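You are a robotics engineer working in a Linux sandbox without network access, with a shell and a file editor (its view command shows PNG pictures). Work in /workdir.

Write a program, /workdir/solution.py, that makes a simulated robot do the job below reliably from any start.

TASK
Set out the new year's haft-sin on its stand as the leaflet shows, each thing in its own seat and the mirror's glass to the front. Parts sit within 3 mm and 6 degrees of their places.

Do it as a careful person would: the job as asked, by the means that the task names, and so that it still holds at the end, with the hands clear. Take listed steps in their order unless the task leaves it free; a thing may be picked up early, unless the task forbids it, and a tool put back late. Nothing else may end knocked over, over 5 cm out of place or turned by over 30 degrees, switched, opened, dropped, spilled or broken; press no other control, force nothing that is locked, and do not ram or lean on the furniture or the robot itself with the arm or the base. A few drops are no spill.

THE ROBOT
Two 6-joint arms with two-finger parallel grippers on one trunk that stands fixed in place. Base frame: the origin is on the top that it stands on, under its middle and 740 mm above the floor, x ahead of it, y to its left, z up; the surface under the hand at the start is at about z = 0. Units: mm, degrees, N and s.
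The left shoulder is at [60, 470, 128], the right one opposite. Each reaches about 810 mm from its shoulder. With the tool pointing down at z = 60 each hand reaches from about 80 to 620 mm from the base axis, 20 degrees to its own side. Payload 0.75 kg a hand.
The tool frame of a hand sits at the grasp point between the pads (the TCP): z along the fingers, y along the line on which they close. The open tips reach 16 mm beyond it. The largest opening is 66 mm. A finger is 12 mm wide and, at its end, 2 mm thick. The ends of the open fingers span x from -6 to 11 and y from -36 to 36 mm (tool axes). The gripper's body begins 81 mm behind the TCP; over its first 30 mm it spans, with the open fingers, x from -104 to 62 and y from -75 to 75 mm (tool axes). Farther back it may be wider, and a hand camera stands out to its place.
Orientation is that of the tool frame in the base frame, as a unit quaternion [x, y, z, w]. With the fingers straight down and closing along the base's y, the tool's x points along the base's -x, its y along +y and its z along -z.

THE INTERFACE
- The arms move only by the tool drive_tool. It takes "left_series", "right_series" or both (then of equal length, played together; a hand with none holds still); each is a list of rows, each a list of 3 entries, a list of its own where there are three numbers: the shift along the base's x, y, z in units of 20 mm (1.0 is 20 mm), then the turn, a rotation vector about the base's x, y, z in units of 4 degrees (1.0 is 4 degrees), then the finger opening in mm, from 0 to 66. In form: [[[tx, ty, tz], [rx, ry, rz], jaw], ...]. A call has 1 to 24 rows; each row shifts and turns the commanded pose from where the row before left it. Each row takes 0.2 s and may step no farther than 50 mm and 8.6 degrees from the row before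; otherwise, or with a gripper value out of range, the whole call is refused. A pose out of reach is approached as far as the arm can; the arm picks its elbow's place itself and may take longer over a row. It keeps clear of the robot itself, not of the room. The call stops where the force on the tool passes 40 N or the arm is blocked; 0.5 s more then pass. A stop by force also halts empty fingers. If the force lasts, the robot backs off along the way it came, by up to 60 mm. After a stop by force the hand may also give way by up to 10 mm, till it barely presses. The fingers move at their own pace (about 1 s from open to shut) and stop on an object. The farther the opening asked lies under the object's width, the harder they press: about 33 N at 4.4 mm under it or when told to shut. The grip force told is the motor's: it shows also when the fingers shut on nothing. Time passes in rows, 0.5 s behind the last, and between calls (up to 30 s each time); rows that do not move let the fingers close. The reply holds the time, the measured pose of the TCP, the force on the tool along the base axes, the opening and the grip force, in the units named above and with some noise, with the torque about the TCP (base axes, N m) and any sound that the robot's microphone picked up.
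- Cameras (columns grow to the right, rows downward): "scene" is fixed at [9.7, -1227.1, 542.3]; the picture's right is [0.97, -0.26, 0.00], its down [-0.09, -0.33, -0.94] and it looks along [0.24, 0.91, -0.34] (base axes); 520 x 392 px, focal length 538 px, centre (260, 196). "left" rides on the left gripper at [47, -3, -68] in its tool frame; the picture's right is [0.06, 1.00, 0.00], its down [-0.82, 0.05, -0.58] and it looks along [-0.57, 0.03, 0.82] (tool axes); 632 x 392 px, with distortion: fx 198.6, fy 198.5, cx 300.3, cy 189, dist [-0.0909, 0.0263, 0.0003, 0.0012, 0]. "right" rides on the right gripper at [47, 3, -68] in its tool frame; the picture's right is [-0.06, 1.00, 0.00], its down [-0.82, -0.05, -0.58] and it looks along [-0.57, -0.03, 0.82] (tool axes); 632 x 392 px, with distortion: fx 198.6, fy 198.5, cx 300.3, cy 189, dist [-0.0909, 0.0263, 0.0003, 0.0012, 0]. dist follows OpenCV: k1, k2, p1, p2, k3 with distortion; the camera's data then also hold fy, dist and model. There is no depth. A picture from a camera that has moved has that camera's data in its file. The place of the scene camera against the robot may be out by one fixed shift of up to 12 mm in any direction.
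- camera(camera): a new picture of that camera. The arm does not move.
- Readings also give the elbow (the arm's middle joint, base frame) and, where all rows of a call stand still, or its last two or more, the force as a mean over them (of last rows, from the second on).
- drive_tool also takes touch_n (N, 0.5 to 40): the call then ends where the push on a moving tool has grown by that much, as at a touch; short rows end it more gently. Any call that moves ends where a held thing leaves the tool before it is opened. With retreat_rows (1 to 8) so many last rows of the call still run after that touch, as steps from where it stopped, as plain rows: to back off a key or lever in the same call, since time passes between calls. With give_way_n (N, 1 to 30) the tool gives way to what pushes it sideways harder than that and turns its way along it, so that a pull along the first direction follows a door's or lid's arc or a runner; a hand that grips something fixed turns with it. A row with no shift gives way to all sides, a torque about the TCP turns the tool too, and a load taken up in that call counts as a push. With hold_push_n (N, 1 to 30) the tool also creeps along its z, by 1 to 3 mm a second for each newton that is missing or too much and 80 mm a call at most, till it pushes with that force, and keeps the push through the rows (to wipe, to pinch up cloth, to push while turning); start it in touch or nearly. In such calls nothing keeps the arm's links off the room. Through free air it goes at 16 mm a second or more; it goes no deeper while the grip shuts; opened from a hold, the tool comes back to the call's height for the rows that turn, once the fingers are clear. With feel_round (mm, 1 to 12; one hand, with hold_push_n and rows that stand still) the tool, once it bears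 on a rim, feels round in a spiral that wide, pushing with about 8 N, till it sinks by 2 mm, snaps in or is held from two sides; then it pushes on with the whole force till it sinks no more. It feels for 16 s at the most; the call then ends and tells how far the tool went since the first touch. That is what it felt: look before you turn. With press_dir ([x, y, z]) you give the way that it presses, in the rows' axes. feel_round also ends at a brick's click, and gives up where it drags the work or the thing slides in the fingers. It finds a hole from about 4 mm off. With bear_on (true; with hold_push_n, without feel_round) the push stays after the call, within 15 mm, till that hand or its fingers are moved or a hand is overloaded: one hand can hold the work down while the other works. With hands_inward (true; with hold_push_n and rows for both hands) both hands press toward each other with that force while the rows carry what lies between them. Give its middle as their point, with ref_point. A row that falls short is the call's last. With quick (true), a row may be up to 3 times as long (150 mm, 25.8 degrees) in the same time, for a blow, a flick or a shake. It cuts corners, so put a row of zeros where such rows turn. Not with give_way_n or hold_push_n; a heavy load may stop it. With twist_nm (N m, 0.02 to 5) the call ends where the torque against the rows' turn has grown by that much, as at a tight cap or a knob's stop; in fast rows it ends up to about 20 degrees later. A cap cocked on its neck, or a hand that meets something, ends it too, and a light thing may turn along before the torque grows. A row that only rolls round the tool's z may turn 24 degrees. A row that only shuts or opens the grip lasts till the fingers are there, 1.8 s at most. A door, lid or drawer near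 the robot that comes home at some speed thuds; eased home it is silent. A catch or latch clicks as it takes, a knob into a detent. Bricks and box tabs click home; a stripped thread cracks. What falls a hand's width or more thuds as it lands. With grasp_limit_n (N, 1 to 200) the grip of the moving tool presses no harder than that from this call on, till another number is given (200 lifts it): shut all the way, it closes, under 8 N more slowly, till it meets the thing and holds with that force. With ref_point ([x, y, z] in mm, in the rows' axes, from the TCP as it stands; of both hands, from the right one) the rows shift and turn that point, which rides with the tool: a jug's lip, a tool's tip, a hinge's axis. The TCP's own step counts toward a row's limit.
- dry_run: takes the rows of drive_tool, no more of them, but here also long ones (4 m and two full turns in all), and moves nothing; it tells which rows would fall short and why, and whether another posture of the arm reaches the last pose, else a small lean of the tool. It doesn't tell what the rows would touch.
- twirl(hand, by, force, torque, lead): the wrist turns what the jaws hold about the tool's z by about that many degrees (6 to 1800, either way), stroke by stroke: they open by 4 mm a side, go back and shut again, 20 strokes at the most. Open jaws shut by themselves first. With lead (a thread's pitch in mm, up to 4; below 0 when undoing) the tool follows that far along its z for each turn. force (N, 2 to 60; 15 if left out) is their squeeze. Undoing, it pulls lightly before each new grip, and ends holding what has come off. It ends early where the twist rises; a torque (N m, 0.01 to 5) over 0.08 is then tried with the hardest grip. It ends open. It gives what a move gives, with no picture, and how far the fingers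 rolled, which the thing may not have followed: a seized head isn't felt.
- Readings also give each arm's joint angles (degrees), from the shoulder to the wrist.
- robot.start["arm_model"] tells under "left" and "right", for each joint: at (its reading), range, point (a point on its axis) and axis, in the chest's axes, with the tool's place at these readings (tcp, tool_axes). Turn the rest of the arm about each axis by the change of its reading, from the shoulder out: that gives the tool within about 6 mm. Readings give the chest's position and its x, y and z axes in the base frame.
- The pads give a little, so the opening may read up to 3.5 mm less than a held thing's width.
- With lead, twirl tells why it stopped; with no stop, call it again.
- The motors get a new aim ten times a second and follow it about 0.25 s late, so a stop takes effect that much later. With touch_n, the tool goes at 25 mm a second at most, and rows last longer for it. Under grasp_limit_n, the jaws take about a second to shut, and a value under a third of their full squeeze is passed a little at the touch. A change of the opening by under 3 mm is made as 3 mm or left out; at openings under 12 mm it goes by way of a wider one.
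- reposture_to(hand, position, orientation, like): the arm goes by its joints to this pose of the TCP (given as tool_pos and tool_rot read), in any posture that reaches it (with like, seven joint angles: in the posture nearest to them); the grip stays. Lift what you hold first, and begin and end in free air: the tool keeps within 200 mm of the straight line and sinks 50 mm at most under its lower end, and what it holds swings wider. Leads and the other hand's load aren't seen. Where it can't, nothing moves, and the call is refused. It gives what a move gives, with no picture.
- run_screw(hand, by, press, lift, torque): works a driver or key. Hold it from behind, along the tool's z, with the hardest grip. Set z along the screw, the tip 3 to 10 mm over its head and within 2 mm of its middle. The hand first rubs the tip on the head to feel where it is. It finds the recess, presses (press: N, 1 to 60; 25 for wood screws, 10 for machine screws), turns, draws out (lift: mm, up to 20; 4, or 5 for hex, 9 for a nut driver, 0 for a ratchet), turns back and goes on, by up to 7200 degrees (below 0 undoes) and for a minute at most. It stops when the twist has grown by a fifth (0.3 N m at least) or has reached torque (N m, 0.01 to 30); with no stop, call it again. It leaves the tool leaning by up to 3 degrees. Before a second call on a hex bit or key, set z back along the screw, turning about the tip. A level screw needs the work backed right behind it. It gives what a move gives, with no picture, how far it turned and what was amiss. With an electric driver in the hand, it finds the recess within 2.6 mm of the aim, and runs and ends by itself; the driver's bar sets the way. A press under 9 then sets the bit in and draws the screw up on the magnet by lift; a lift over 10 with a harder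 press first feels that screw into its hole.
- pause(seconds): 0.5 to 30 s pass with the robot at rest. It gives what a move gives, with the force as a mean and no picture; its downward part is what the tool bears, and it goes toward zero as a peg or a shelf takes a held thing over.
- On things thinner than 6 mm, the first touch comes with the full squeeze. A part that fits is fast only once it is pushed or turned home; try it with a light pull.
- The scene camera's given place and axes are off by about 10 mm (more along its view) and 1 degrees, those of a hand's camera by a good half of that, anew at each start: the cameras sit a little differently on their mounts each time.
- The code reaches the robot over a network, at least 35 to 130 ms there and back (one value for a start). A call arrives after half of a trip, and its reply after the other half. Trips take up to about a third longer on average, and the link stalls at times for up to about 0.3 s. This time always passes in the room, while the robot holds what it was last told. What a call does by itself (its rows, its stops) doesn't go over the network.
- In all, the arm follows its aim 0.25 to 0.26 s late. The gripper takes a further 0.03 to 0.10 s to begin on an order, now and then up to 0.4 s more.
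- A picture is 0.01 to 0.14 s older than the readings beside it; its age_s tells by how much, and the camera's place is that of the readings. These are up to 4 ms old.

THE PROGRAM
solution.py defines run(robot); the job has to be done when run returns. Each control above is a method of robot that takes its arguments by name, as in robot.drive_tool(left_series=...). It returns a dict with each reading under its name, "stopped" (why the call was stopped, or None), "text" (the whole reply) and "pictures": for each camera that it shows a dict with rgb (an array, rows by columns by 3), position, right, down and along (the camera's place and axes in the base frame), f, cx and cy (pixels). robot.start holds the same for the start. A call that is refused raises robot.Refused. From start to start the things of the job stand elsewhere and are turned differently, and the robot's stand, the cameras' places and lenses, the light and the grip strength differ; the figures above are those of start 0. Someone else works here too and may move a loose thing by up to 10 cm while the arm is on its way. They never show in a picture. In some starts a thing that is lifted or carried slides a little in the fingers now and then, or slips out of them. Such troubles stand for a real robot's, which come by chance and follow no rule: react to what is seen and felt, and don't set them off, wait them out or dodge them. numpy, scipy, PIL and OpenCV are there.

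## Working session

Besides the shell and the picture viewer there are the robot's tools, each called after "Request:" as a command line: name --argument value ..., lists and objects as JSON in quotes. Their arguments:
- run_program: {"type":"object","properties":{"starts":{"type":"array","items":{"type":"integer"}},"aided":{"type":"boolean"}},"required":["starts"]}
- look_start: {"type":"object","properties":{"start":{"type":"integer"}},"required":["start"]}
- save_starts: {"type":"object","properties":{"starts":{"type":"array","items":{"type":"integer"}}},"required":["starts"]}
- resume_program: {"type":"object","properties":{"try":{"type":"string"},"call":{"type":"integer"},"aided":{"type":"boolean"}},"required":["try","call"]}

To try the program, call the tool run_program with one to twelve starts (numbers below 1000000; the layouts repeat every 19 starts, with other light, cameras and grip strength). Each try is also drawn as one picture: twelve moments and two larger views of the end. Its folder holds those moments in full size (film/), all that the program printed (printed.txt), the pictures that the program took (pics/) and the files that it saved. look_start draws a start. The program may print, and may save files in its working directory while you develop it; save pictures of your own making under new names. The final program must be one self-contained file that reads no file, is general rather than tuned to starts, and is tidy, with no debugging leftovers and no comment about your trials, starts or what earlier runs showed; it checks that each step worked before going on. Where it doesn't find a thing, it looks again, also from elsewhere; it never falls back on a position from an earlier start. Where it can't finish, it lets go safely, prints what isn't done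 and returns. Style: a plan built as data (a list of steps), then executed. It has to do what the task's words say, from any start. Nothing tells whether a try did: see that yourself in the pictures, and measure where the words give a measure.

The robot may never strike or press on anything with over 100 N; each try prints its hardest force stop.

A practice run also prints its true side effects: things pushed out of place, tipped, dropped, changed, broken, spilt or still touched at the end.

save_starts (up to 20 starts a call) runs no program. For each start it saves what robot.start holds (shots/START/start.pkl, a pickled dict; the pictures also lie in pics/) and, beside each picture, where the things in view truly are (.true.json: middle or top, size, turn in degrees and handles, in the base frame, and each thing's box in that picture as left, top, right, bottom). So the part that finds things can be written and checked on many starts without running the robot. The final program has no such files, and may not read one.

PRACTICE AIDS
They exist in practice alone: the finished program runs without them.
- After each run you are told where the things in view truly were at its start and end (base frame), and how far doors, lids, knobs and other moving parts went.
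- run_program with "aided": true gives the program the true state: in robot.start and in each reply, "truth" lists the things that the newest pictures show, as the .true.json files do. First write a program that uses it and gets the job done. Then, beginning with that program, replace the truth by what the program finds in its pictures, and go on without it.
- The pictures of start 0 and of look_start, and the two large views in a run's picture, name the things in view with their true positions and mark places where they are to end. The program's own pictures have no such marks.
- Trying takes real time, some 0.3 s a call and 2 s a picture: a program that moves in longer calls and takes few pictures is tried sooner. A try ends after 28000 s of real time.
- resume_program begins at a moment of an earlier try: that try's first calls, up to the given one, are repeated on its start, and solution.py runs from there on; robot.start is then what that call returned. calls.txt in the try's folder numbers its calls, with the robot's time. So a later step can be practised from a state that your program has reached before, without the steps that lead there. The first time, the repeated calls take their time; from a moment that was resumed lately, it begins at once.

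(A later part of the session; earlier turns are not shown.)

```bash
cd /workdir && cat src/e_see.py src/f_plan.py
```

```text
# --------------------------------------------------------------- calibration

@dataclass
class Sighting:
    """The stand or the fingers as a view showed them, and how far to trust that."""
    view: View
    seen: np.ndarray
    weight: np.ndarray

    @classmethod
    def of(cls, view, camera, fit, slack):
        doubt = 6 * inverse(fit.information + 1e-4 * np.eye(6)) + np.diag(np.square(np.repeat(slack, 3)))
        return cls(view, inverse(camera) @ fit.pose, np.linalg.cholesky(inverse(doubt)).T)


def sight_fingers(arm, view, span):
    """Finds the fingertips in a view, within a span of where the arm's camera expects them."""
    eye, shape, pose = arm.eye(), finger_shape(view.jaw, FINGERTIP), np.eye(4)
    close = copy.copy(view)
    close.pose = eye
    looks = [(close, view.inside)]
    for reach, spacing, blur in ((span, 2, 2.5), (3, 1, 1)):
        steps = lattice([reach] * 3 + [0] * 3, spacing)
        pose = ranked(looks, shape, pose, nudged(pose, steps), blur)[0]
    fit = fit_edges(looks, shape, pose, [5, 5, 5, 1, 1, 2], (4, 3, 2, 2))
    note('  fingers',arm.side,fit.hits,fit.share,offset(fit.pose,np.eye(4))) #D
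    return Sighting.of(view, eye, fit, (0.8, 0.8)) if fit.share > 0.7 else None


def sight_stand(view, guess, span, things=()):
    """Finds the stand in a view whose direction may be out by some degrees."""
    looks, pose = [(view, view.unhidden((t.kind.shape, t.pose) for t in things))], guess
    for spans, spacings, blur in (([0, 0, 0, span, span, span], 1.2, 3),
                                  ([0, 0, 2 * span, 1.8, 1.8, 1.8], [1, 1, 4, 0.6, 0.6, 0.6], 1.5)):
        steps = nudged(view.pose, lattice(spans, spacings)) @ inverse(view.pose)
        pose = ranked(looks, STAND, pose, steps @ pose, blur)[0]
    fit = fit_edges(looks, STAND, pose, [15, 15, 15, 4, 4, 4], (6, 5, 4, 3, 3, 2, 2))
    note('  stand',fit.hits,fit.share,offset(fit.pose,guess)) #D
    return Sighting.of(view, view.pose, fit, (0.4, 0.08)) if fit.share > 0.6 and fit.hits > 120 else None


def level_pose(x, y, yaw):
    return frame((x, y, 0), turn(Z, yaw))


def yaw_of(pose):
    return np.degrees(np.arctan2(pose[..., 1, 0] - pose[..., 0, 1], pose[..., 0, 0] + pose[..., 1, 1]))


def calibrate(arms, stand, of_stand, of_fingers):
    """Fits the arms' flaws and the stand's pose to the sightings; returns that pose."""
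    def errors(values):
        pose, found = level_pose(*values[:3]), [values[2:3] / 5]
        for arm, flaws in zip(arms, values[3:].reshape(len(arms), -1)):
            found.append(flaws / FLAW_SPREAD)
            eye = arm.eye(flaws)
            for sightings, origin in ((of_stand[arm], pose), (of_fingers[arm], np.eye(4))):
                if sightings:
                    joints = np.array([s.view.joints for s in sightings])
                    tools = arm.tool_at(joints, flaws) if origin is pose else np.eye(4)
                    misses = offset(tools @ eye @ [s.seen for s in sightings], origin)
                    found.append(([s.weight for s in sightings] @ misses[..., None]).ravel())
        return np.concatenate(found)

    values = np.r_[stand[:2, 3], yaw_of(stand), np.ravel([arm.flaws for arm in arms])]
    for loss in ("soft_l1", "cauchy"):
        values = least_squares(errors, values, loss=loss, f_scale=2.5, max_nfev=20).x
    note('calibrated',values[:3],np.percentile(abs(errors(values)),[50,90,100]),'\n',values[3:].reshape(2,-1)) #D
    for arm, flaws in zip(arms, values[3:].reshape(len(arms), -1)):
        arm.flaws = flaws
    return level_pose(*values[:3])


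# ------------------------------------------------------------ finding things

STAND_SIGNS = [("wood", np.vstack([rectangle(-95, 95, -155, 155, 30)[::5], spots((60, 30))])),
               ("not wood", rectangle(-135, 135, -195, 195, 25)[::5])]


def resemblance(looks, signs, poses):
    """How well the pictures show the signs' colours for a thing at each pose, from 0 to 1."""
    score = np.ones(len(poses))
    for colour, points in signs:
        world, hits, seen = carry(poses, points), 0, 0.1 * len(points)
        for view, free in looks:
            pixels, rays = view.project(world), world - view.pose[:3, 3]
            weight = lookup(free, pixels) * (rays[..., 2] ** 2 / (rays ** 2).sum(-1)) ** 2
            hits += (view.like(colour.removeprefix("not "), pixels) * weight).sum(1)
            seen += weight.sum(1)
        score *= 1 - hits / seen if colour.startswith("not ") else np.sqrt(hits / seen)
    return score


def grid(xs, ys, spacing):
    x, y = np.meshgrid(np.arange(*xs, spacing), np.arange(*ys, spacing))
    return np.c_[x.ravel(), y.ravel(), np.zeros(x.size)]


def rough_stand(views):
    """The stand's pose as one arm's views show it by its colour, or None."""
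    looks = [(view, view.unhidden()) for view in views]
    places = grid((200, 500), (-250, 250), 12)
    poses = frame(places[:, None], turn(Z, np.arange(-16, 17, 4))).reshape(-1, 4, 4)
    score = resemblance(looks, STAND_SIGNS, poses)
    note('rough stand',score.max(),offset(poses[score.argmax()],np.eye(4))) #D
    return poses[score.argmax()] if score.max() > 0.3 else None


def measure(looks, kind, guess, spread, search, hidden=-np.inf):
    """Fits a thing's outline, starting from the best few poses up to `search` from the guess."""
    shape, pivot = sunk(kind.shape, hidden), Z * kind.hold
    spacing = np.repeat([1.7, np.degrees(4 / max(kind.height, kind.radius))], 3)
    poses, fits = ranked(looks, shape, guess, nudged(guess, lattice(search, spacing), pivot), 1.4), []
    while len(poses) and len(fits) < 4:
        fits.append(fit_edges(looks, shape, poses[0], spread, (3, 2, 2), guess, pivot))
        poses = poses[length(offset(poses, poses[0], pivot) / spacing, axis=1) > 1.9]
    return max(fits, key=lambda fit: fit.merit)


def candidates(looks, kind, places):
    """(merit, thing) for the likeliest of these places for a kind of thing."""
    colour, points = kind.signs[0]
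    middle = [(0, 0, np.mean(points, 0)[2])]
    poses = frame(places[resemblance(looks, [(colour, middle)], frame(places)) > 0.35])
    score = resemblance(looks, kind.signs, poses)
    for _ in range(kind.count + 2):
        if not (score > 0.15).any():
            return
        best = poses[score.argmax()]
        near = sorted(looks, key=lambda look: -clearness(*look, carry(best, middle[0])))[:3]
        fit = measure(near, kind, best, [8, 8, 3, 1, 1, 0.01 if kind.round else 8], [8, 8, 3, 0, 0, 0])
        colours = resemblance(looks, kind.signs, fit.pose[None])[0]
        note('    cand',kind.name,fit.pose[:3,3],score.max(),colours,fit.share,fit.hits) #D
        yield max(score.max(), colours) * fit.share, Thing(kind, fit.pose)
        score[length(poses[:, :3, 3] - best[:3, 3], axis=1) < 30] = 0


def clearness(view, free, point):
    """How well a view shows the surroundings of a point."""
    around = point + ring(25, 0, count=8)
    ray = point - view.pose[:3, 3]
    return lookup(free, view.project(around)).mean() ** 2 * -ray[2] / length(ray) ** 2


def apart(a, b):
    """Whether two things can both be where they were seen."""
    room = sum(thing.kind.radius if thing.kind.round else 8 for thing in (a, b))
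    return length(a.place[:2] - b.place[:2]) > 0.7 * room


def find_things(looks, wanted, places, others, least=0.15):
    """The things of the wanted kinds (named once for each) that the pictures show."""
    found = [each for kind in dict.fromkeys(wanted) for each in candidates(looks, kind, places)]
    wanted, things = list(wanted), []
    for merit, thing in sorted(found, key=lambda each: -each[0]):
        if merit > least and thing.kind in wanted and all(apart(thing, t) for t in [*things, *others]):
            wanted.remove(thing.kind)
            things.append(thing)
            note('  found',thing.kind.name,thing.place,merit) #D
    return things


# ------------------------------------------------------------- keeping clear

PINCH = np.array([3.9, 0, 12])  # the point of the tool between the fingertips
REACH = 585                     # how far from its shoulder a wrist is taken
CRUISE = 105                    # an empty hand stays this high, over whatever may have been moved
HAND_BALLS = np.array([(x, y, -82, 16) for x in (-11, 11) for y in range(-60, 61, 20)]
                      + [(52, 0, -76, 13), (35, 0, -92, 17), (-80, 0, -116, 29), (-45, 0, -108, 24)]
                      + [(0, 0, z, 34) for z in (-115, -145, -175, -200)], float)


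def slab(pose, half_x, half_y, top, radius=0.0, bottom=-1000.0, at=(0, 0)):
    """An obstacle: an upright block with rounded corners; with no sides left, a post."""
    return (*carry(pose, (*at, 0))[:2], np.radians(yaw_of(pose)), half_x, half_y, radius, bottom, top)


def post(place, radius, top, bottom=-1000.0):
    return slab(frame(place), 0, 0, top, radius, bottom)


def slabs_of(thing):
    kind, pose = thing.kind, thing.pose
    if not kind.round:
        return [slab(pose, 7, half, pose[2, 3] + top) for half, top in ((50, 122), (38, 140), (18, 151))]
    if pose[2, 2] > 0.9:
        return [post(thing.middle, kind.radius, pose[2, 3] + kind.height)]
    middles = carry(pose, np.outer(np.linspace(0.1, 0.9, 5) * kind.height, Z))
    return [post(middle, kind.radius, middle[2] + kind.radius) for middle in middles]


def load_balls(kind):
    if not kind.round:
        return np.array([(0, y, z, 6) for z, half in zip(range(6, 150, 12), [20, 20] + [44] * 7 + [38, 30, 15])
                         for y in np.linspace(-half, half, 9)])
    return np.array([(*point, 0) for z in np.linspace(0, kind.height, 5) for point in ring(kind.radius, z, count=12)])


def body_balls(arm, joints, jaw, loaded=True):
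    """Middles and radii of balls that fill an arm, its hand and its load."""
    cuts = np.array([FINGERTIP[0], FINGERTIP[1], (-45, -24, 26, 5, 30), (-68, -26, 26, 6, 38)])
    along = [np.interp(np.arange(-66, 16, 9), cuts[::-1, 0], column[::-1]) for column in cuts.T]
    fingers = [(x, side * (jaw / 2 + y), z, 0) for z, x0, x1, y0, y1 in zip(*along) for side in (1, -1)
               for x, y in ((x0, y0), (x1, y0), (x0, y1), (x1, y1), ((x0 + x1) / 2, y1))]
    balls = np.vstack([fingers, HAND_BALLS])
    if arm.load and loaded:
        load = load_balls(arm.load.kind)
        balls = np.vstack([balls, np.c_[carry(arm.grip, load[:, :3]), load[:, 3]]])
    tools = arm.tool_at(joints)
    wrist, elbow = carry(tools, -HAND * Z), arm.linkage.elbow(joints)
    forearm = np.stack([wrist + part * (elbow - wrist) for part in np.linspace(0.12, 1, 8)], -2)
    return (np.concatenate([carry(tools, balls[:, :3]), forearm], -2), np.r_[balls[:, 3], [38] * 8])


def gaps(middles, radii, obstacles):
    """For each obstacle, how near each set of balls comes to it."""
    found = []
    for x, y, yaw, half_x, half_y, radius, bottom, top in obstacles:
        dx, dy, z = middles[..., 0] - x, middles[..., 1] - y, middles[..., 2]
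        beside = np.hypot((abs(dx * np.cos(yaw) + dy * np.sin(yaw)) - half_x).clip(0),
                          (abs(dy * np.cos(yaw) - dx * np.sin(yaw)) - half_y).clip(0)) - radius
        above = np.maximum(z - top, bottom - z)
        gap = np.hypot(beside.clip(0), above.clip(0)) + np.maximum(beside, above).clip(None, 0)
        found.append((gap - radii).min(1))
    return np.array(found)


def clearance(middles, radii, obstacles):
    return gaps(middles, radii, obstacles).min(0)


def allowed(joints):
    return ((joints > JOINT_LOW) & (joints < JOINT_HIGH)).all(-1)


def strain(arm, poses):
    """How awkward tool poses are for an arm; infinite where it can't take them."""
    joints = arm.joints_for(poses)
    stretch = length(carry(poses, -HAND * Z) - arm.linkage.shoulder, axis=-1)
    cost = (((stretch - 510) / 35).clip(0) ** 2 + (joints[..., 3] / 45) ** 2 + (joints[..., 5] / 110) ** 2
            + ((45 - joints[..., 4]) / 15).clip(0) ** 2 + ((joints[..., 2] - 150) / 15).clip(0) ** 2)
    return np.where(allowed(joints), cost, np.inf)


def swing(arm, start, end, parts):
    """Poses between two, with the wrist going round the shoulder and the hand's slope kept."""
    def split(pose):
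        wrist = carry(pose, -HAND * Z) - arm.linkage.shoulder
        bearing = np.degrees(np.arctan2(wrist[1], wrist[0]))
        heading = np.degrees(np.arctan2(-pose[0, 1], pose[1, 1]))
        values = [bearing, length(wrist[:2]), wrist[2], (heading - bearing + 180) % 360 - 180]
        return np.array(values), turn(Z, -heading) @ pose[:3, :3]

    (a, slope_a), (b, slope_b) = split(start), split(end)
    bearing, out, up, heading = (a + np.outer(parts, b - a)).T
    rotation = turn(Z, bearing + heading) @ from_rotvec(np.outer(parts, to_rotvec(slope_b @ slope_a.T))) @ slope_a
    wrist = arm.linkage.shoulder + turn(Z, bearing)[..., 0] * out[:, None] + np.outer(up, Z)
    return frame(wrist + HAND * rotation[..., 2], rotation)


def extent(arm, start, end):
    """The length of a swing, with a degree counted as 4 mm."""
    poses = swing(arm, start, end, np.linspace(0, 1, 5))
    return length(offset(poses[1:], poses[:-1]) * np.repeat([1, 4], 3), axis=1).sum()


def raised(arm, pose, level):
    """The pose lifted to a level, and drawn toward the shoulder if that is out of reach."""
    pose = shifted(pose, Z * max(level - pose[2, 3], 0))
    wrist = carry(pose, -HAND * Z) - arm.linkage.shoulder
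    out = length(wrist[:2])
    excess = max(out - np.sqrt(max(REACH ** 2 - wrist[2] ** 2, 0)), 0)
    return shifted(pose, -excess * wrist * [1, 1, 0] / out)


def routes(arm, start, goal):
    """Ways from start to goal as lists of poses: up and over first, then round about."""
    levels = np.arange(max(min(start[2, 3], goal[2, 3]), 0 if arm.load else CRUISE), 340, 22)
    ends = [(raised(arm, start, level), raised(arm, goal, level)) for level in levels]
    for out, back in ends:
        yield [start, out, back, goal]
    for detour in (50, 100, 160):
        for (out, back), part in itertools.product(ends[::2], (0.5, 0.8, 0.2)):
            for aside in ring(detour, 0, count=8):
                yield [start, out, shifted(swing(arm, out, back, [part])[0], aside), back, goal]


def plan_route(arm, goal, obstacles, jaw, room=16):
    """The first route that leaves room all the way (less only near its ends), else the roomiest."""
    ends = np.array([arm.tool, goal])
    at_ends = clearance(*body_balls(arm, arm.joints_for(ends), jaw), obstacles)
    best, best_spare = None, -np.inf
    for route in routes(arm, *ends):
        poses = np.vstack([swing(arm, a, b, np.linspace(0, 1, int(extent(arm, a, b) / 10) + 2)[1:])
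                           for a, b in zip(route, route[1:])])
        away = length(poses[:, None, :2, 3] - ends[:, :2, 3], axis=2)
        joints = arm.joints_for(poses)
        if not allowed(joints[length(poses[:, :3, 3] - ends[0, :3, 3], axis=1) > 30]).all():
            continue
        wanted = np.minimum((at_ends - 1 + 0.2 * away).min(1), room)
        spare = (clearance(*body_balls(arm, joints, jaw), obstacles) - wanted).min()
        if spare > best_spare:
            best, best_spare = route, spare
        if spare >= 0:
            break
    note('  route',arm.side,best_spare,at_ends,*[p[:3,3].round() for p in best or []]) #D
    if best_spare < -0.6 * room:
        raise NoWay(f"the {arm.side} arm has no clear way")
    return best


def follow(arm, route, pace):
    """Drives a route at about `pace` mm to a row, easing in and out of each leg."""
    path = []
    for a, b in zip(route, route[1:]):
        size = extent(arm, a, b)
        if size > 1:
            rows = int(size / pace + np.sqrt(size) / 4) + 2
            parts = np.r_[np.linspace(0, 1, rows + 1)[1:], 1]
            path.extend(arm.joints_for(swing(arm, a, b, (parts + (1 - np.cos(np.pi * parts)) / 2) / 2)))
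    if path:
        arm.steer(path[:-1])


def viewpoints(arm, target, distances, obstacles, ahead=9, room=22):
    """Clear tool poses whose camera has a point `ahead` degrees off the fingers' way, with their strain."""
    toward = target - arm.linkage.shoulder
    bearing = np.degrees(np.arctan2(toward[1], toward[0]))
    heading, lean, distance = np.array(list(itertools.product(range(-75, 76, 15), range(-10, 41, 10), distances))).T
    rotation = pointing(bearing + heading, lean)
    camera = target - pointing(bearing + heading, lean + ahead)[..., 2] * distance[:, None]
    poses = frame(camera - rotation @ arm.mount[:3, 3], rotation)
    cost = strain(arm, poses)
    good = (cost < 6) & (clearance(*body_balls(arm, arm.joints_for(poses), OPEN), obstacles) > room)
    return poses[good], cost[good]


def varied(arm, poses, cost, count):
    """Some of the poses: the easiest, and then those that differ most from the ones chosen."""
    chosen, joints = list(np.argsort(cost)[:1]), arm.joints_for(poses) * [3, 2, 1, 1.5, 1.5, 0.5]
    while 0 < len(chosen) < min(count, len(poses)):
        unlike = length(joints[:, None] - joints[chosen], axis=2).min(1)
        chosen.append(np.argmax(unlike / (1 + 0.1 * cost)))
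    return poses[chosen]
```

```bash
cd /workdir && cat src/g_work.py src/h_hand.py
```

```text
# ------------------------------------------------------------- the workplace

# Where the left hand looks the table over from: x, y, heading and lean; the right one mirrors it.
SURVEY = [(330, 400, 0, -5), (200, 330, -20, -20), (170, 200, -30, -15), (260, 130, 0, -10),
          (360, 110, -10, 5), (430, 150, 10, 10), (440, 330, -20, 8), (420, 470, 10, 5),
          (300, 480, 30, -5)]
OTHER_TOURS = [(20, 45), (-35, -30)]  # the shifts of that round when it has to be made again
TABLE = ((20, 570), (-640, 640))
# What stays behind where some things stood: half depth, half width, top and corner radius.
HOLDERS = {CANDLE: (0, 0, 23, 14), MIRROR: (17, 37, 23), RED_EGG: (0, 0, 12, 18), BLUE_EGG: (0, 0, 12, 18)}


class Workplace:
    """The two arms, and what they have seen of the table."""

    def __init__(self, robot):
        self.arms = [Arm(robot, side) for side in ("left", "right")]
        self.stand, self.things, self.holders, self.surveyed = level_pose(336, 0, 0), [], [], False
        Rec.job=self #D

    def other(self, arm):
        return self.arms[arm is self.arms[0]]

    def nearest(self, place):
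        """The arms, the one on the side of a place first."""
        return sorted(self.arms, key=lambda arm: length(arm.linkage.shoulder - place))

    def fixtures(self):
        """The stand, the furniture and the robot's own trunk, as obstacles; the table comes first."""
        stand = self.stand
        found = [slab(stand, 2000, 2000, TRAY_TOP if self.surveyed else 175),
                 slab(stand, 108, 168, BOARD_TOP), slab(stand, 32, 168, STEP_TOP, at=(76, 0)),
                 post((-10, 0, 0), 60, 50), post((-10, 0, 0), 45, 1000)]
        found += [slab(stand, 0, 0, 40, 20, at=(0, side * CUP_Y)) for side in (1, -1)]
        found += [slab(np.eye(4), 200, 2000, top, at=(200 + x, 0)) for x, top in ((583, 90), (610, 170), (655, 500))]
        for each in self.arms:
            found += [post(each.linkage.shoulder, 100, 25), post(each.linkage.shoulder, 72, 165)]
        return found + self.holders

    def clutter(self, *without):
        """The fixtures and all things but some, as obstacles."""
        return self.fixtures() + [s for thing in self.things if thing not in without for s in slabs_of(thing)]

    def obstacles(self, arm):
        """All that an arm has to keep clear of, the other arm included."""
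        other = self.other(arm)
        middles, radii = body_balls(other, other.joints, other.jaw)
        return self.clutter(arm.load) + [
            post(middle, radius + 8, middle[2] + radius + 8, middle[2] - radius - 8)
            for number, (middle, radius) in enumerate(zip(middles, radii)) if radius > 0 or number % 9 == 0]

    def travel(self, arm, goal):
        if arm.adrift:
            arm.reposture(arm.command)
        route = plan_route(arm, goal, self.obstacles(arm), max(arm.opening, arm.jaw))
        follow(arm, route, 22 if arm.load else 32)

    def aside(self, arm):
        return frame((280, 450 * np.sign(arm.linkage.shoulder[1]), 260), pointing(0, 0))

    def park(self, arm):
        if length(arm.tool[:3, 3] - self.aside(arm)[:3, 3]) > 40:
            self.travel(arm, self.aside(arm))

    def tour(self, arm, shift=(0, 0)):
        """Pictures of an arm's half of the table."""
        side, views = np.sign(arm.linkage.shoulder[1]), []
        self.park(self.other(arm))
        for x, y, heading, lean in SURVEY:
            self.travel(arm, frame((x + shift[0], side * (y + shift[1]), 255), pointing(side * heading, lean)))
            views.append(arm.look())
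        return views

    def visit(self, place, distances, count):
        """Brings one hand after the other to some viewpoints on a place, and yields it at each."""
        for arm in self.nearest(place):
            self.park(self.other(arm))
            for pose in varied(arm, *viewpoints(arm, place, distances, self.obstacles(arm)), count):
                with suppress(NoWay):
                    self.travel(arm, pose)
                    yield arm

    def study_stand(self, arm):
        """Pictures of an arm's half of the table and of the stand, and the stand's rough pose."""
        views = []
        for shift in [(0, 0)] + OTHER_TOURS:
            views += self.tour(arm, shift)
            if (stand := rough_stand(views)) is not None:
                break
        else:
            raise Trouble("the stand isn't to be seen")
        poses = varied(arm, *viewpoints(arm, carry(stand, BOARD_TOP * Z), (250, 300), self.obstacles(arm)), 8)
        for pose, jaw in zip(sorted(poses, key=lambda p: arm.joints_for(p)[5]), itertools.cycle((45, 25, OPEN))):
            arm.jaw = jaw
            self.travel(arm, pose)
            views.append(arm.look())
        arm.jaw = OPEN
        return views, stand

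    def survey(self):
        """Calibrates both arms on the stand, and finds the things."""
        for arm in self.arms:
            arm.reposture(self.aside(arm))
        views, guesses = {}, {}
        of_stand, of_fingers = {arm: [] for arm in self.arms}, {arm: [] for arm in self.arms}
        for arm in self.arms:
            views[arm], guesses[arm] = self.study_stand(arm)
        self.stand = guesses[self.arms[0]]
        for finger_span, stand_span in ((12, 9), (0, 2)):
            for arm in self.arms:
                of_fingers[arm] = [s for view in views[arm][-6:] if (s := sight_fingers(arm, view, finger_span))]
            calibrate(self.arms, self.stand, of_stand, of_fingers)
            for arm in self.arms:
                located = [arm.locate(view) for view in views[arm]]
                guess = self.stand if of_stand[arm] else guesses[arm]
                near = [view for view in located if clearness(view, view.unhidden(), guess[:3, 3]) > 0]
                of_stand[arm] = [s for view in near if (s := sight_stand(view, guess, stand_span))]
            self.stand = calibrate(self.arms, self.stand, of_stand, of_fingers)
        note('sightings',[(len(of_stand[a]),len(of_fingers[a])) for a in self.arms]) #D
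        if not all(len(of_stand[arm]) > 2 and of_fingers[arm] for arm in self.arms):
            raise Trouble("the arms can't be calibrated")
        self.take_stock([arm.locate(view) for arm in self.arms for view in views[arm]])
        self.search_table()
        self.holders = [slab(t.pose, *HOLDERS[t.kind]) for t in self.things if t.kind in HOLDERS]
        self.surveyed = True

    def floor(self, xs, ys):
        """Places beside the stand where a thing might stand."""
        places = grid(xs, ys, 4) + Z * TRAY_TOP / 2
        return places[~self.on_stand(places)]

    def on_stand(self, places):
        return (abs(carry(inverse(self.stand), places)[..., :2]) < (112, 172)).all(-1)

    def missing(self):
        """The kinds of things that aren't known, once for each thing."""
        return [kind for kind in KINDS for _ in range(kind.count - sum(t.kind is kind for t in self.things))]

    def take_stock(self, views):
        looks = [(view, view.unhidden()) for view in views]
        self.things += find_things(looks, self.missing(), self.floor(*TABLE), self.things)

    def search_table(self):
        """Looks the table over again, from other places, while something is missing."""
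        for shift in OTHER_TOURS:
            if self.missing():
                self.take_stock([view for arm in self.arms for view in self.tour(arm, shift)])

    def spot(self, thing, views):
        """Seeks a thing round where it was; tells whether the views show it."""
        others = [t for t in self.things if t is not thing]
        looks = [(view, view.unhidden((t.kind.shape, t.pose) for t in others)) for view in views]
        places = self.floor(*[(at - 140, at + 141) for at in thing.place[:2]])
        for found in find_things(looks, [thing.kind], places, others, least=0.3):
            thing.pose = found.pose
            return True
        return False

    def find_again(self, thing):
        """Looks for a thing from one place after another; it counts as missing till it is seen."""
        self.things.remove(thing)
        views = []
        for arm in self.visit(thing.place * (1, 1, 0), (210, 260), 2):
            views.append(arm.look())
            if self.spot(thing, views):
                self.things.append(thing)
                return


# ------------------------------------------------------------------ handling

@dataclass
class Seat:
    """Where a thing is to stand."""
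    pose: np.ndarray
    depth: float = 0    # how far its foot is then under a rim
    snug: bool = False  # whether that rim fits the foot closely
    base: Thing = None  # the thing that it stands in


LEANS = np.arange(-20, 56, 5)
SPINS = frame(rotation=turn(Z, np.arange(0, 360, 10)))


def grips(kind):
    """The ways to hold a kind of thing, as its poses in the tool's axes, and what each costs."""
    heading, lean = np.array(list(itertools.product([0] if kind.round else [90, -90], LEANS))).T
    tools = frame(Z * kind.hold, pointing(heading, lean)) @ frame(-PINCH)
    return inverse(tools), (lean / 18) ** 2


def drop_for(grip, seat):
    """How far above its seat a thing is let go, so that the fingertips stay over the rim."""
    z, x0, x1, _, _ = FINGERTIP[0]
    tips = carry(inverse(grip), [(x0, 0, z), (x1, 0, z)])
    return (seat.depth + 1.5 - tips[..., 2].min(-1)).clip(0)


def upright(pose, pivot=ORIGIN):
    return nudged(pose, np.r_[ORIGIN, to_rotvec(righting(pose[:3, 2]))], pivot)


def settled(thing):
    """A thing's pose, upright unless it was seen to lean clearly."""
    leaning = angle_between(thing.pose[:3, 2], Z) > 5
    return thing.pose if leaning else upright(thing.pose, Z * thing.kind.hold)


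def turned_like(seat, pose, kind):
    """The seat's pose for a thing, with a round one keeping the way that it is turned."""
    if not kind.round:
        return seat
    return frame(seat[:3, 3], righting(pose[:3, 2], seat[:3, 2]) @ pose[:3, :3])


def hover(kind):
    """How far above its grip the open hand is clear of a thing."""
    return kind.height - kind.hold + 32


def stances(arm, kind, pose, grip, obstacles):
    """For each grip, the best tool pose that holds a thing at a pose, and what it costs."""
    tools = pose[..., None, :, :] @ (SPINS if kind.round else SPINS[:1]) @ inverse(grip)[:, None]
    cost = np.maximum(strain(arm, tools), strain(arm, shifted(tools, Z * 45)) - 2)
    near = cost < 25
    if near.any():
        balls = body_balls(arm, arm.joints_for(tools[near]), min(kind.width + 12, OPEN), loaded=False)
        gap = gaps(*balls, obstacles)
        cost[near] += np.where(gap.min(0) > 1, (((14 - gap) / 5).clip(0) ** 2).sum(0), np.inf)
    cost[~near] = np.inf
    return tools[np.arange(len(grip)), cost.argmin(1)], cost.min(1)


class Handler(Workplace):
    """Picks things up and puts them down, going by the hands' cameras."""

    def __init__(self, robot):
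        super().__init__(robot)
        self.lost = []

    def stances_at(self, arm, thing, seat, grip):
        poses = shifted(seat.pose, np.outer(drop_for(grip, seat), Z))
        return stances(arm, thing.kind, poses, grip, self.clutter(thing, seat.base))

    def stance(self, arm, thing, seat, grip):
        tools, cost = self.stances_at(arm, thing, seat, grip[None])
        note('  stance',cost,arm.joints_for(tools[0])) #D
        if np.isinf(cost[0]):
            raise NoWay(f"the {arm.side} hand has no room for the {thing.kind.name}")
        return tools[0]

    def unhidden(self, view, thing=None):
        """A look at a thing, or at the stand: the view, and its pixels that nothing nearer covers."""
        eye = view.pose[:3, 3]
        distance = length(thing.middle - eye) if thing else np.inf
        bodies = [(t.kind.shape, t.pose) for t in self.things if length(t.middle - eye) < distance]
        bodies += [(finger_shape(arm.opening, part), arm.tool) for arm in self.arms for part in FINGER_PARTS
                   if length(arm.tool - view.tool) > 50]
        return view, view.unhidden(bodies)

    def look_by_stand(self, arm):
        """Takes a picture, and corrects the arm's pose by where it shows the stand."""
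        arm.correction = np.eye(4)
        view = arm.look()
        fit = fit_edges([self.unhidden(view)], STAND, self.stand, [3, 3, 3, 0.5, 0.5, 0.5], (5, 4, 3, 2, 2))
        note('  drift',fit.share,fit.hits,offset(fit.pose,self.stand)) #D
        if fit.share > 0.5:
            arm.correction = self.stand @ inverse(fit.pose)
        return arm.locate(view)

    def watch(self, view, thing, search):
        """Measures a loose thing anew; it is a Trouble if it isn't there."""
        kind, looks = thing.kind, [self.unhidden(view, thing)]
        spin = 0.01 if kind.round else 4
        fit = measure(looks, kind, settled(thing), [8, 8, 2, 0.3, 0.3, spin], [search, search, 3, 0, 0, 0])
        fit = surest(fit, measure(looks, kind, fit.pose, [4, 4, 4, 4, 4, spin], [1.5, 1.5, 0, 5, 5, 0]))
        colours = resemblance(looks, kind.signs, fit.pose[None])[0]
        note('  watch',kind.name,fit.share,fit.hits,colours,offset(fit.pose,thing.pose,Z*kind.hold),fit.pose[:3,3],truth(kind,fit.pose)) #D
        if fit.hits < 20 or fit.share < (0.4 if colours > 0.3 else 0.65):
            self.lost.append(thing)
            raise Trouble(f"the {kind.name} isn't where it was")
        thing.pose = fit.pose

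    def watch_neighbours(self, view, thing):
        """Finds the things round one that have been moved since they were seen."""
        for other in self.things:
            if other is not thing and length(other.place - thing.place) < 160 and not self.on_stand(other.place):
                look = self.unhidden(view, other)
                if clearness(*look, other.middle) > 0.002 and resemblance([look], other.kind.signs, other.pose[None]) < 0.1:
                    note('  neighbour',other.kind.name,other.place,truth(other.kind,other.pose)) #D
                    self.spot(other, [view])

    def watch_load(self, arm, views, hidden=-np.inf):
        """Measures how a thing lies in the hand, where it may have slid."""
        thing, kind, tool = arm.load, arm.load.kind, arm.tool
        thing.pose = tool @ arm.grip
        looks = [(copy.copy(view), self.unhidden(view, thing)[1]) for view in views]
        for view, _ in looks:
            view.pose = inverse(tool) @ view.pose
        fit = measure(looks, kind, arm.first_grip, [1.5, 0.7, 1.5, 0.6, 0.8, 0.6], [3, 0, 3, 0, 0, 0], hidden)
        slid = measure(looks, kind, arm.grip, [6, 1, 6, 4, 8, 2], [8, 0, 8, 5, 12, 0], hidden)
        note('  load',fit.share,fit.hits,'%.0f/%.0f'%(fit.merit,slid.merit),offset(surest(fit,slid).pose,arm.grip,Z*kind.hold),carry(surest(fit,slid).pose,Z*kind.hold),truth(kind,tool@fit.pose)) #D
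        if surest(fit, slid) is slid:
            fit, arm.first_grip = slid, slid.pose
        if fit.share > 0.3:
            arm.grip, thing.pose = fit.pose, tool @ fit.pose
        elif hidden < 0:
            raise Trouble(f"the {kind.name} can't be made out in the {arm.side} hand")

    def pick(self, arm, thing, grip):
        kind = thing.kind
        self.park(self.other(arm))
        arm.jaw, arm.correction = min(kind.width + 22, OPEN), np.eye(4)
        tool = self.stance(arm, thing, Seat(settled(thing)), grip)
        self.travel(arm, shifted(tool, Z * hover(kind)))
        for rise, search in ((hover(kind) - 18, 10), (0, 3)):
            view = arm.look()
            self.watch(view, thing, search)
            if rise:
                self.watch_neighbours(view, thing)
                self.stance(arm, thing, Seat(settled(thing)), grip)
            tool = turned_like(settled(thing), tool @ grip, kind) @ inverse(grip)
            for _ in range(3):
                arm.glide(shifted(tool, Z * rise))
                miss = offset(shifted(tool, Z * rise), arm.tool, PINCH)
                note('  glide',miss) #D
                if length(miss[:2]) < 1.6 and abs(miss[2]) < 1.8 + rise / 6:
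                    break
        if not self.on_stand(thing.place):
            thing.home = settled(thing)
        arm.set_jaw(0, grasp_limit_n=kind.squeeze)
        note('  shut',arm.opening,Rec.last[arm.side+'_finger_force']) #D
        if not -6 < arm.opening - kind.width < 4:
            raise Trouble(f"the {kind.name} wasn't gripped")
        arm.load, arm.grip = thing, inverse(arm.tool) @ thing.pose
        arm.grip[1, 3] -= carry(arm.grip, Z * kind.hold)[1]
        arm.first_grip = arm.grip
        arm.glide(shifted(arm.tool, Z * 38), pace=6)
        self.watch_load(arm, [arm.look()])

    def post_watcher(self, arm, target):
        """Brings the other arm to where it sees a point from the stand's front, if it can."""
        watcher = self.other(arm)
        poses, cost = viewpoints(watcher, target, (160, 190, 220, 260), self.obstacles(watcher), ahead=30, room=28)
        sight = target - carry(poses, watcher.mount[:3, 3])
        distance, best = length(sight, axis=1), (0.7, -0.4 * np.sign(watcher.linkage.shoulder[1]), -0.6)
        cost += 8 * length(sight / distance[:, None] - best, axis=1) + distance / 40
        for pose in poses[np.argsort(cost)[:3]]:
            with suppress(NoWay):
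                self.travel(watcher, pose)
                return [watcher]
        return []

    def sight(self, arm, watchers, seat, hidden=-np.inf):
        """Measures the load and its seat in the same pictures; returns the pose that the load is to have."""
        by_stand = self.on_stand(seat.pose[:3, 3])
        views = [self.look_by_stand(each) if by_stand else each.look() for each in watchers]
        self.watch_load(arm, views, hidden)
        goal, base = seat.pose, seat.base
        if base and seat.snug:
            looks = [self.unhidden(view, base) for view in views]
            fit = measure(looks, base.kind, base.pose, [1, 1, 0.3, 0.2, 0.2, 0.01], [0] * 6, SEAT_DEPTH)
            note('  base',fit.share,fit.hits,offset(fit.pose,base.pose)) #D
            goal = fit.pose @ inverse(base.pose) @ goal
        return turned_like(goal, arm.load.pose, arm.load.kind)

    def aim(self, arm, watchers, seat):
        """Brings the load's foot just above its seat; returns the height that it is to come down to."""
        for rounds in range(3):
            goal = shifted(self.sight(arm, watchers, seat), Z * drop_for(arm.grip, seat))
            entry, foot = shifted(goal, Z * (seat.depth - 2) * seat.snug), arm.grip[:3, 3]
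            miss = entry[:2, 3] - arm.landing(arm.joints, foot, entry[2, 3])
            note('  aim',miss,'up',arm.load.place[2]-entry[2,3],'tilt',angle_between(arm.load.pose[:3,2],goal[:3,2]),'drop',drop_for(arm.grip,seat)) #D
            if rounds and length(miss) < 0.5 + 0.2 * rounds:
                break
            arm.line_up(entry @ inverse(arm.grip), foot, 9, 0.5)
        return goal[2, 3]

    def press_home(self, arm, watchers, seat, bottom):
        """Lowers the load till it is stopped; tells whether it is then down in its seat."""
        foot, drop, rim = arm.grip[:3, 3], drop_for(arm.grip, seat), bottom + seat.depth
        caught = seat.snug and arm.lower(foot, rim - 6.5) > rim - 3
        if not caught:
            height = arm.lower(foot, bottom if drop else bottom - 3)
            if height > bottom + 1.2:
                height = arm.lower(foot, bottom if drop else height - 5)
            caught = seat.snug and height > bottom + 3.5
        if caught:
            note('  caught',arm.load.place[2]-bottom) #D
            arm.feel_round()
        height = arm.load.place[2]
        miss = carry(inverse(self.sight(arm, watchers, seat, seat.depth + 2)), arm.load.place) - Z * drop
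        note('  down',height-bottom,'seen',miss,'tilt',angle_between(arm.load.pose[:3,2],Z)) #D
        return miss[2] < 3.5 and (seat.snug or length(miss[:2]) < 2)

    def put(self, arm, seat):
        """Sets the load into a seat and lets go; returns the arms whose cameras are on it."""
        thing, kind = arm.load, arm.load.kind
        above = seat.depth + 24 - drop_for(arm.grip, seat)
        self.travel(arm, shifted(self.stance(arm, thing, seat, arm.grip), Z * above))
        watchers = [arm]
        if not kind.round and self.on_stand(seat.pose[:3, 3]):
            watchers += self.post_watcher(arm, seat.pose[:3, 3] + Z * 60)
        for _ in range(4):
            bottom = self.aim(arm, watchers, seat)
            if self.press_home(arm, watchers, seat, bottom):
                break
            arm.glide(shifted(arm.tool, Z * (bottom + seat.depth * seat.snug + 12 - thing.place[2])), free=False)
        else:
            raise Trouble(f"the {kind.name} doesn't go into its seat")
        self.let_go(arm)
        thing.pose = turned_like(seat.pose, thing.pose, kind)
        return watchers

    def let_go(self, arm):
        """Takes the pressure off, opens the fingers and lifts the hand clear."""
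        kind, arm.load = arm.load.kind, None
        arm.steer(arm.joints, still=1)
        arm.set_jaw(kind.width + 10)
        arm.glide(shifted(arm.tool, Z * hover(kind)))

    def sits(self, views, thing, seat):
        """Whether these views show a thing in its seat."""
        kind, hidden = thing.kind, seat.depth + 2
        looks, spin = [self.unhidden(view, thing) for view in views], 0.01 if kind.round else 3
        guess = turned_like(seat.pose, thing.pose, kind)
        fit = measure(looks, kind, guess, [1, 1, 0.7, 0.7, 0.7, spin], [1.5, 1.5, 0, 0, 0, 0], hidden)
        free = measure(looks, kind, guess, [5, 5, 5, 8, 8, spin], [3, 3, 5, 5, 5, 0], hidden)
        note('  check',fit.share,fit.hits,'%.0f/%.0f'%(fit.merit,free.merit),offset(fit.pose,guess,Z*kind.height/2),offset(free.pose,guess,Z*kind.height/2),truth(kind,fit.pose)) #D
        fit = surest(fit, free)
        miss = offset(fit.pose, guess, Z * kind.height / 2)
        if fit.share < 0.4 or fit.hits < 12:
            return False
        thing.pose = fit.pose
        return length(miss[:2]) < 2.4 and abs(miss[2]) < 3.2 and length(miss[3:]) < 4.5

    def check(self, watchers, thing, seat):
        """Whether a thing sits in its seat; in doubt, it is looked at from other places too."""
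        views = [self.look_by_stand(arm) for arm in watchers]
        if views and self.sits(views, thing, seat):
            return True
        for arm in itertools.islice(self.visit(seat.pose[:3, 3] + Z * thing.kind.height / 2, (130, 160, 200), 2), 2):
            views.append(self.look_by_stand(arm))
            if self.sits(views, thing, seat):
                return True
        return False
```

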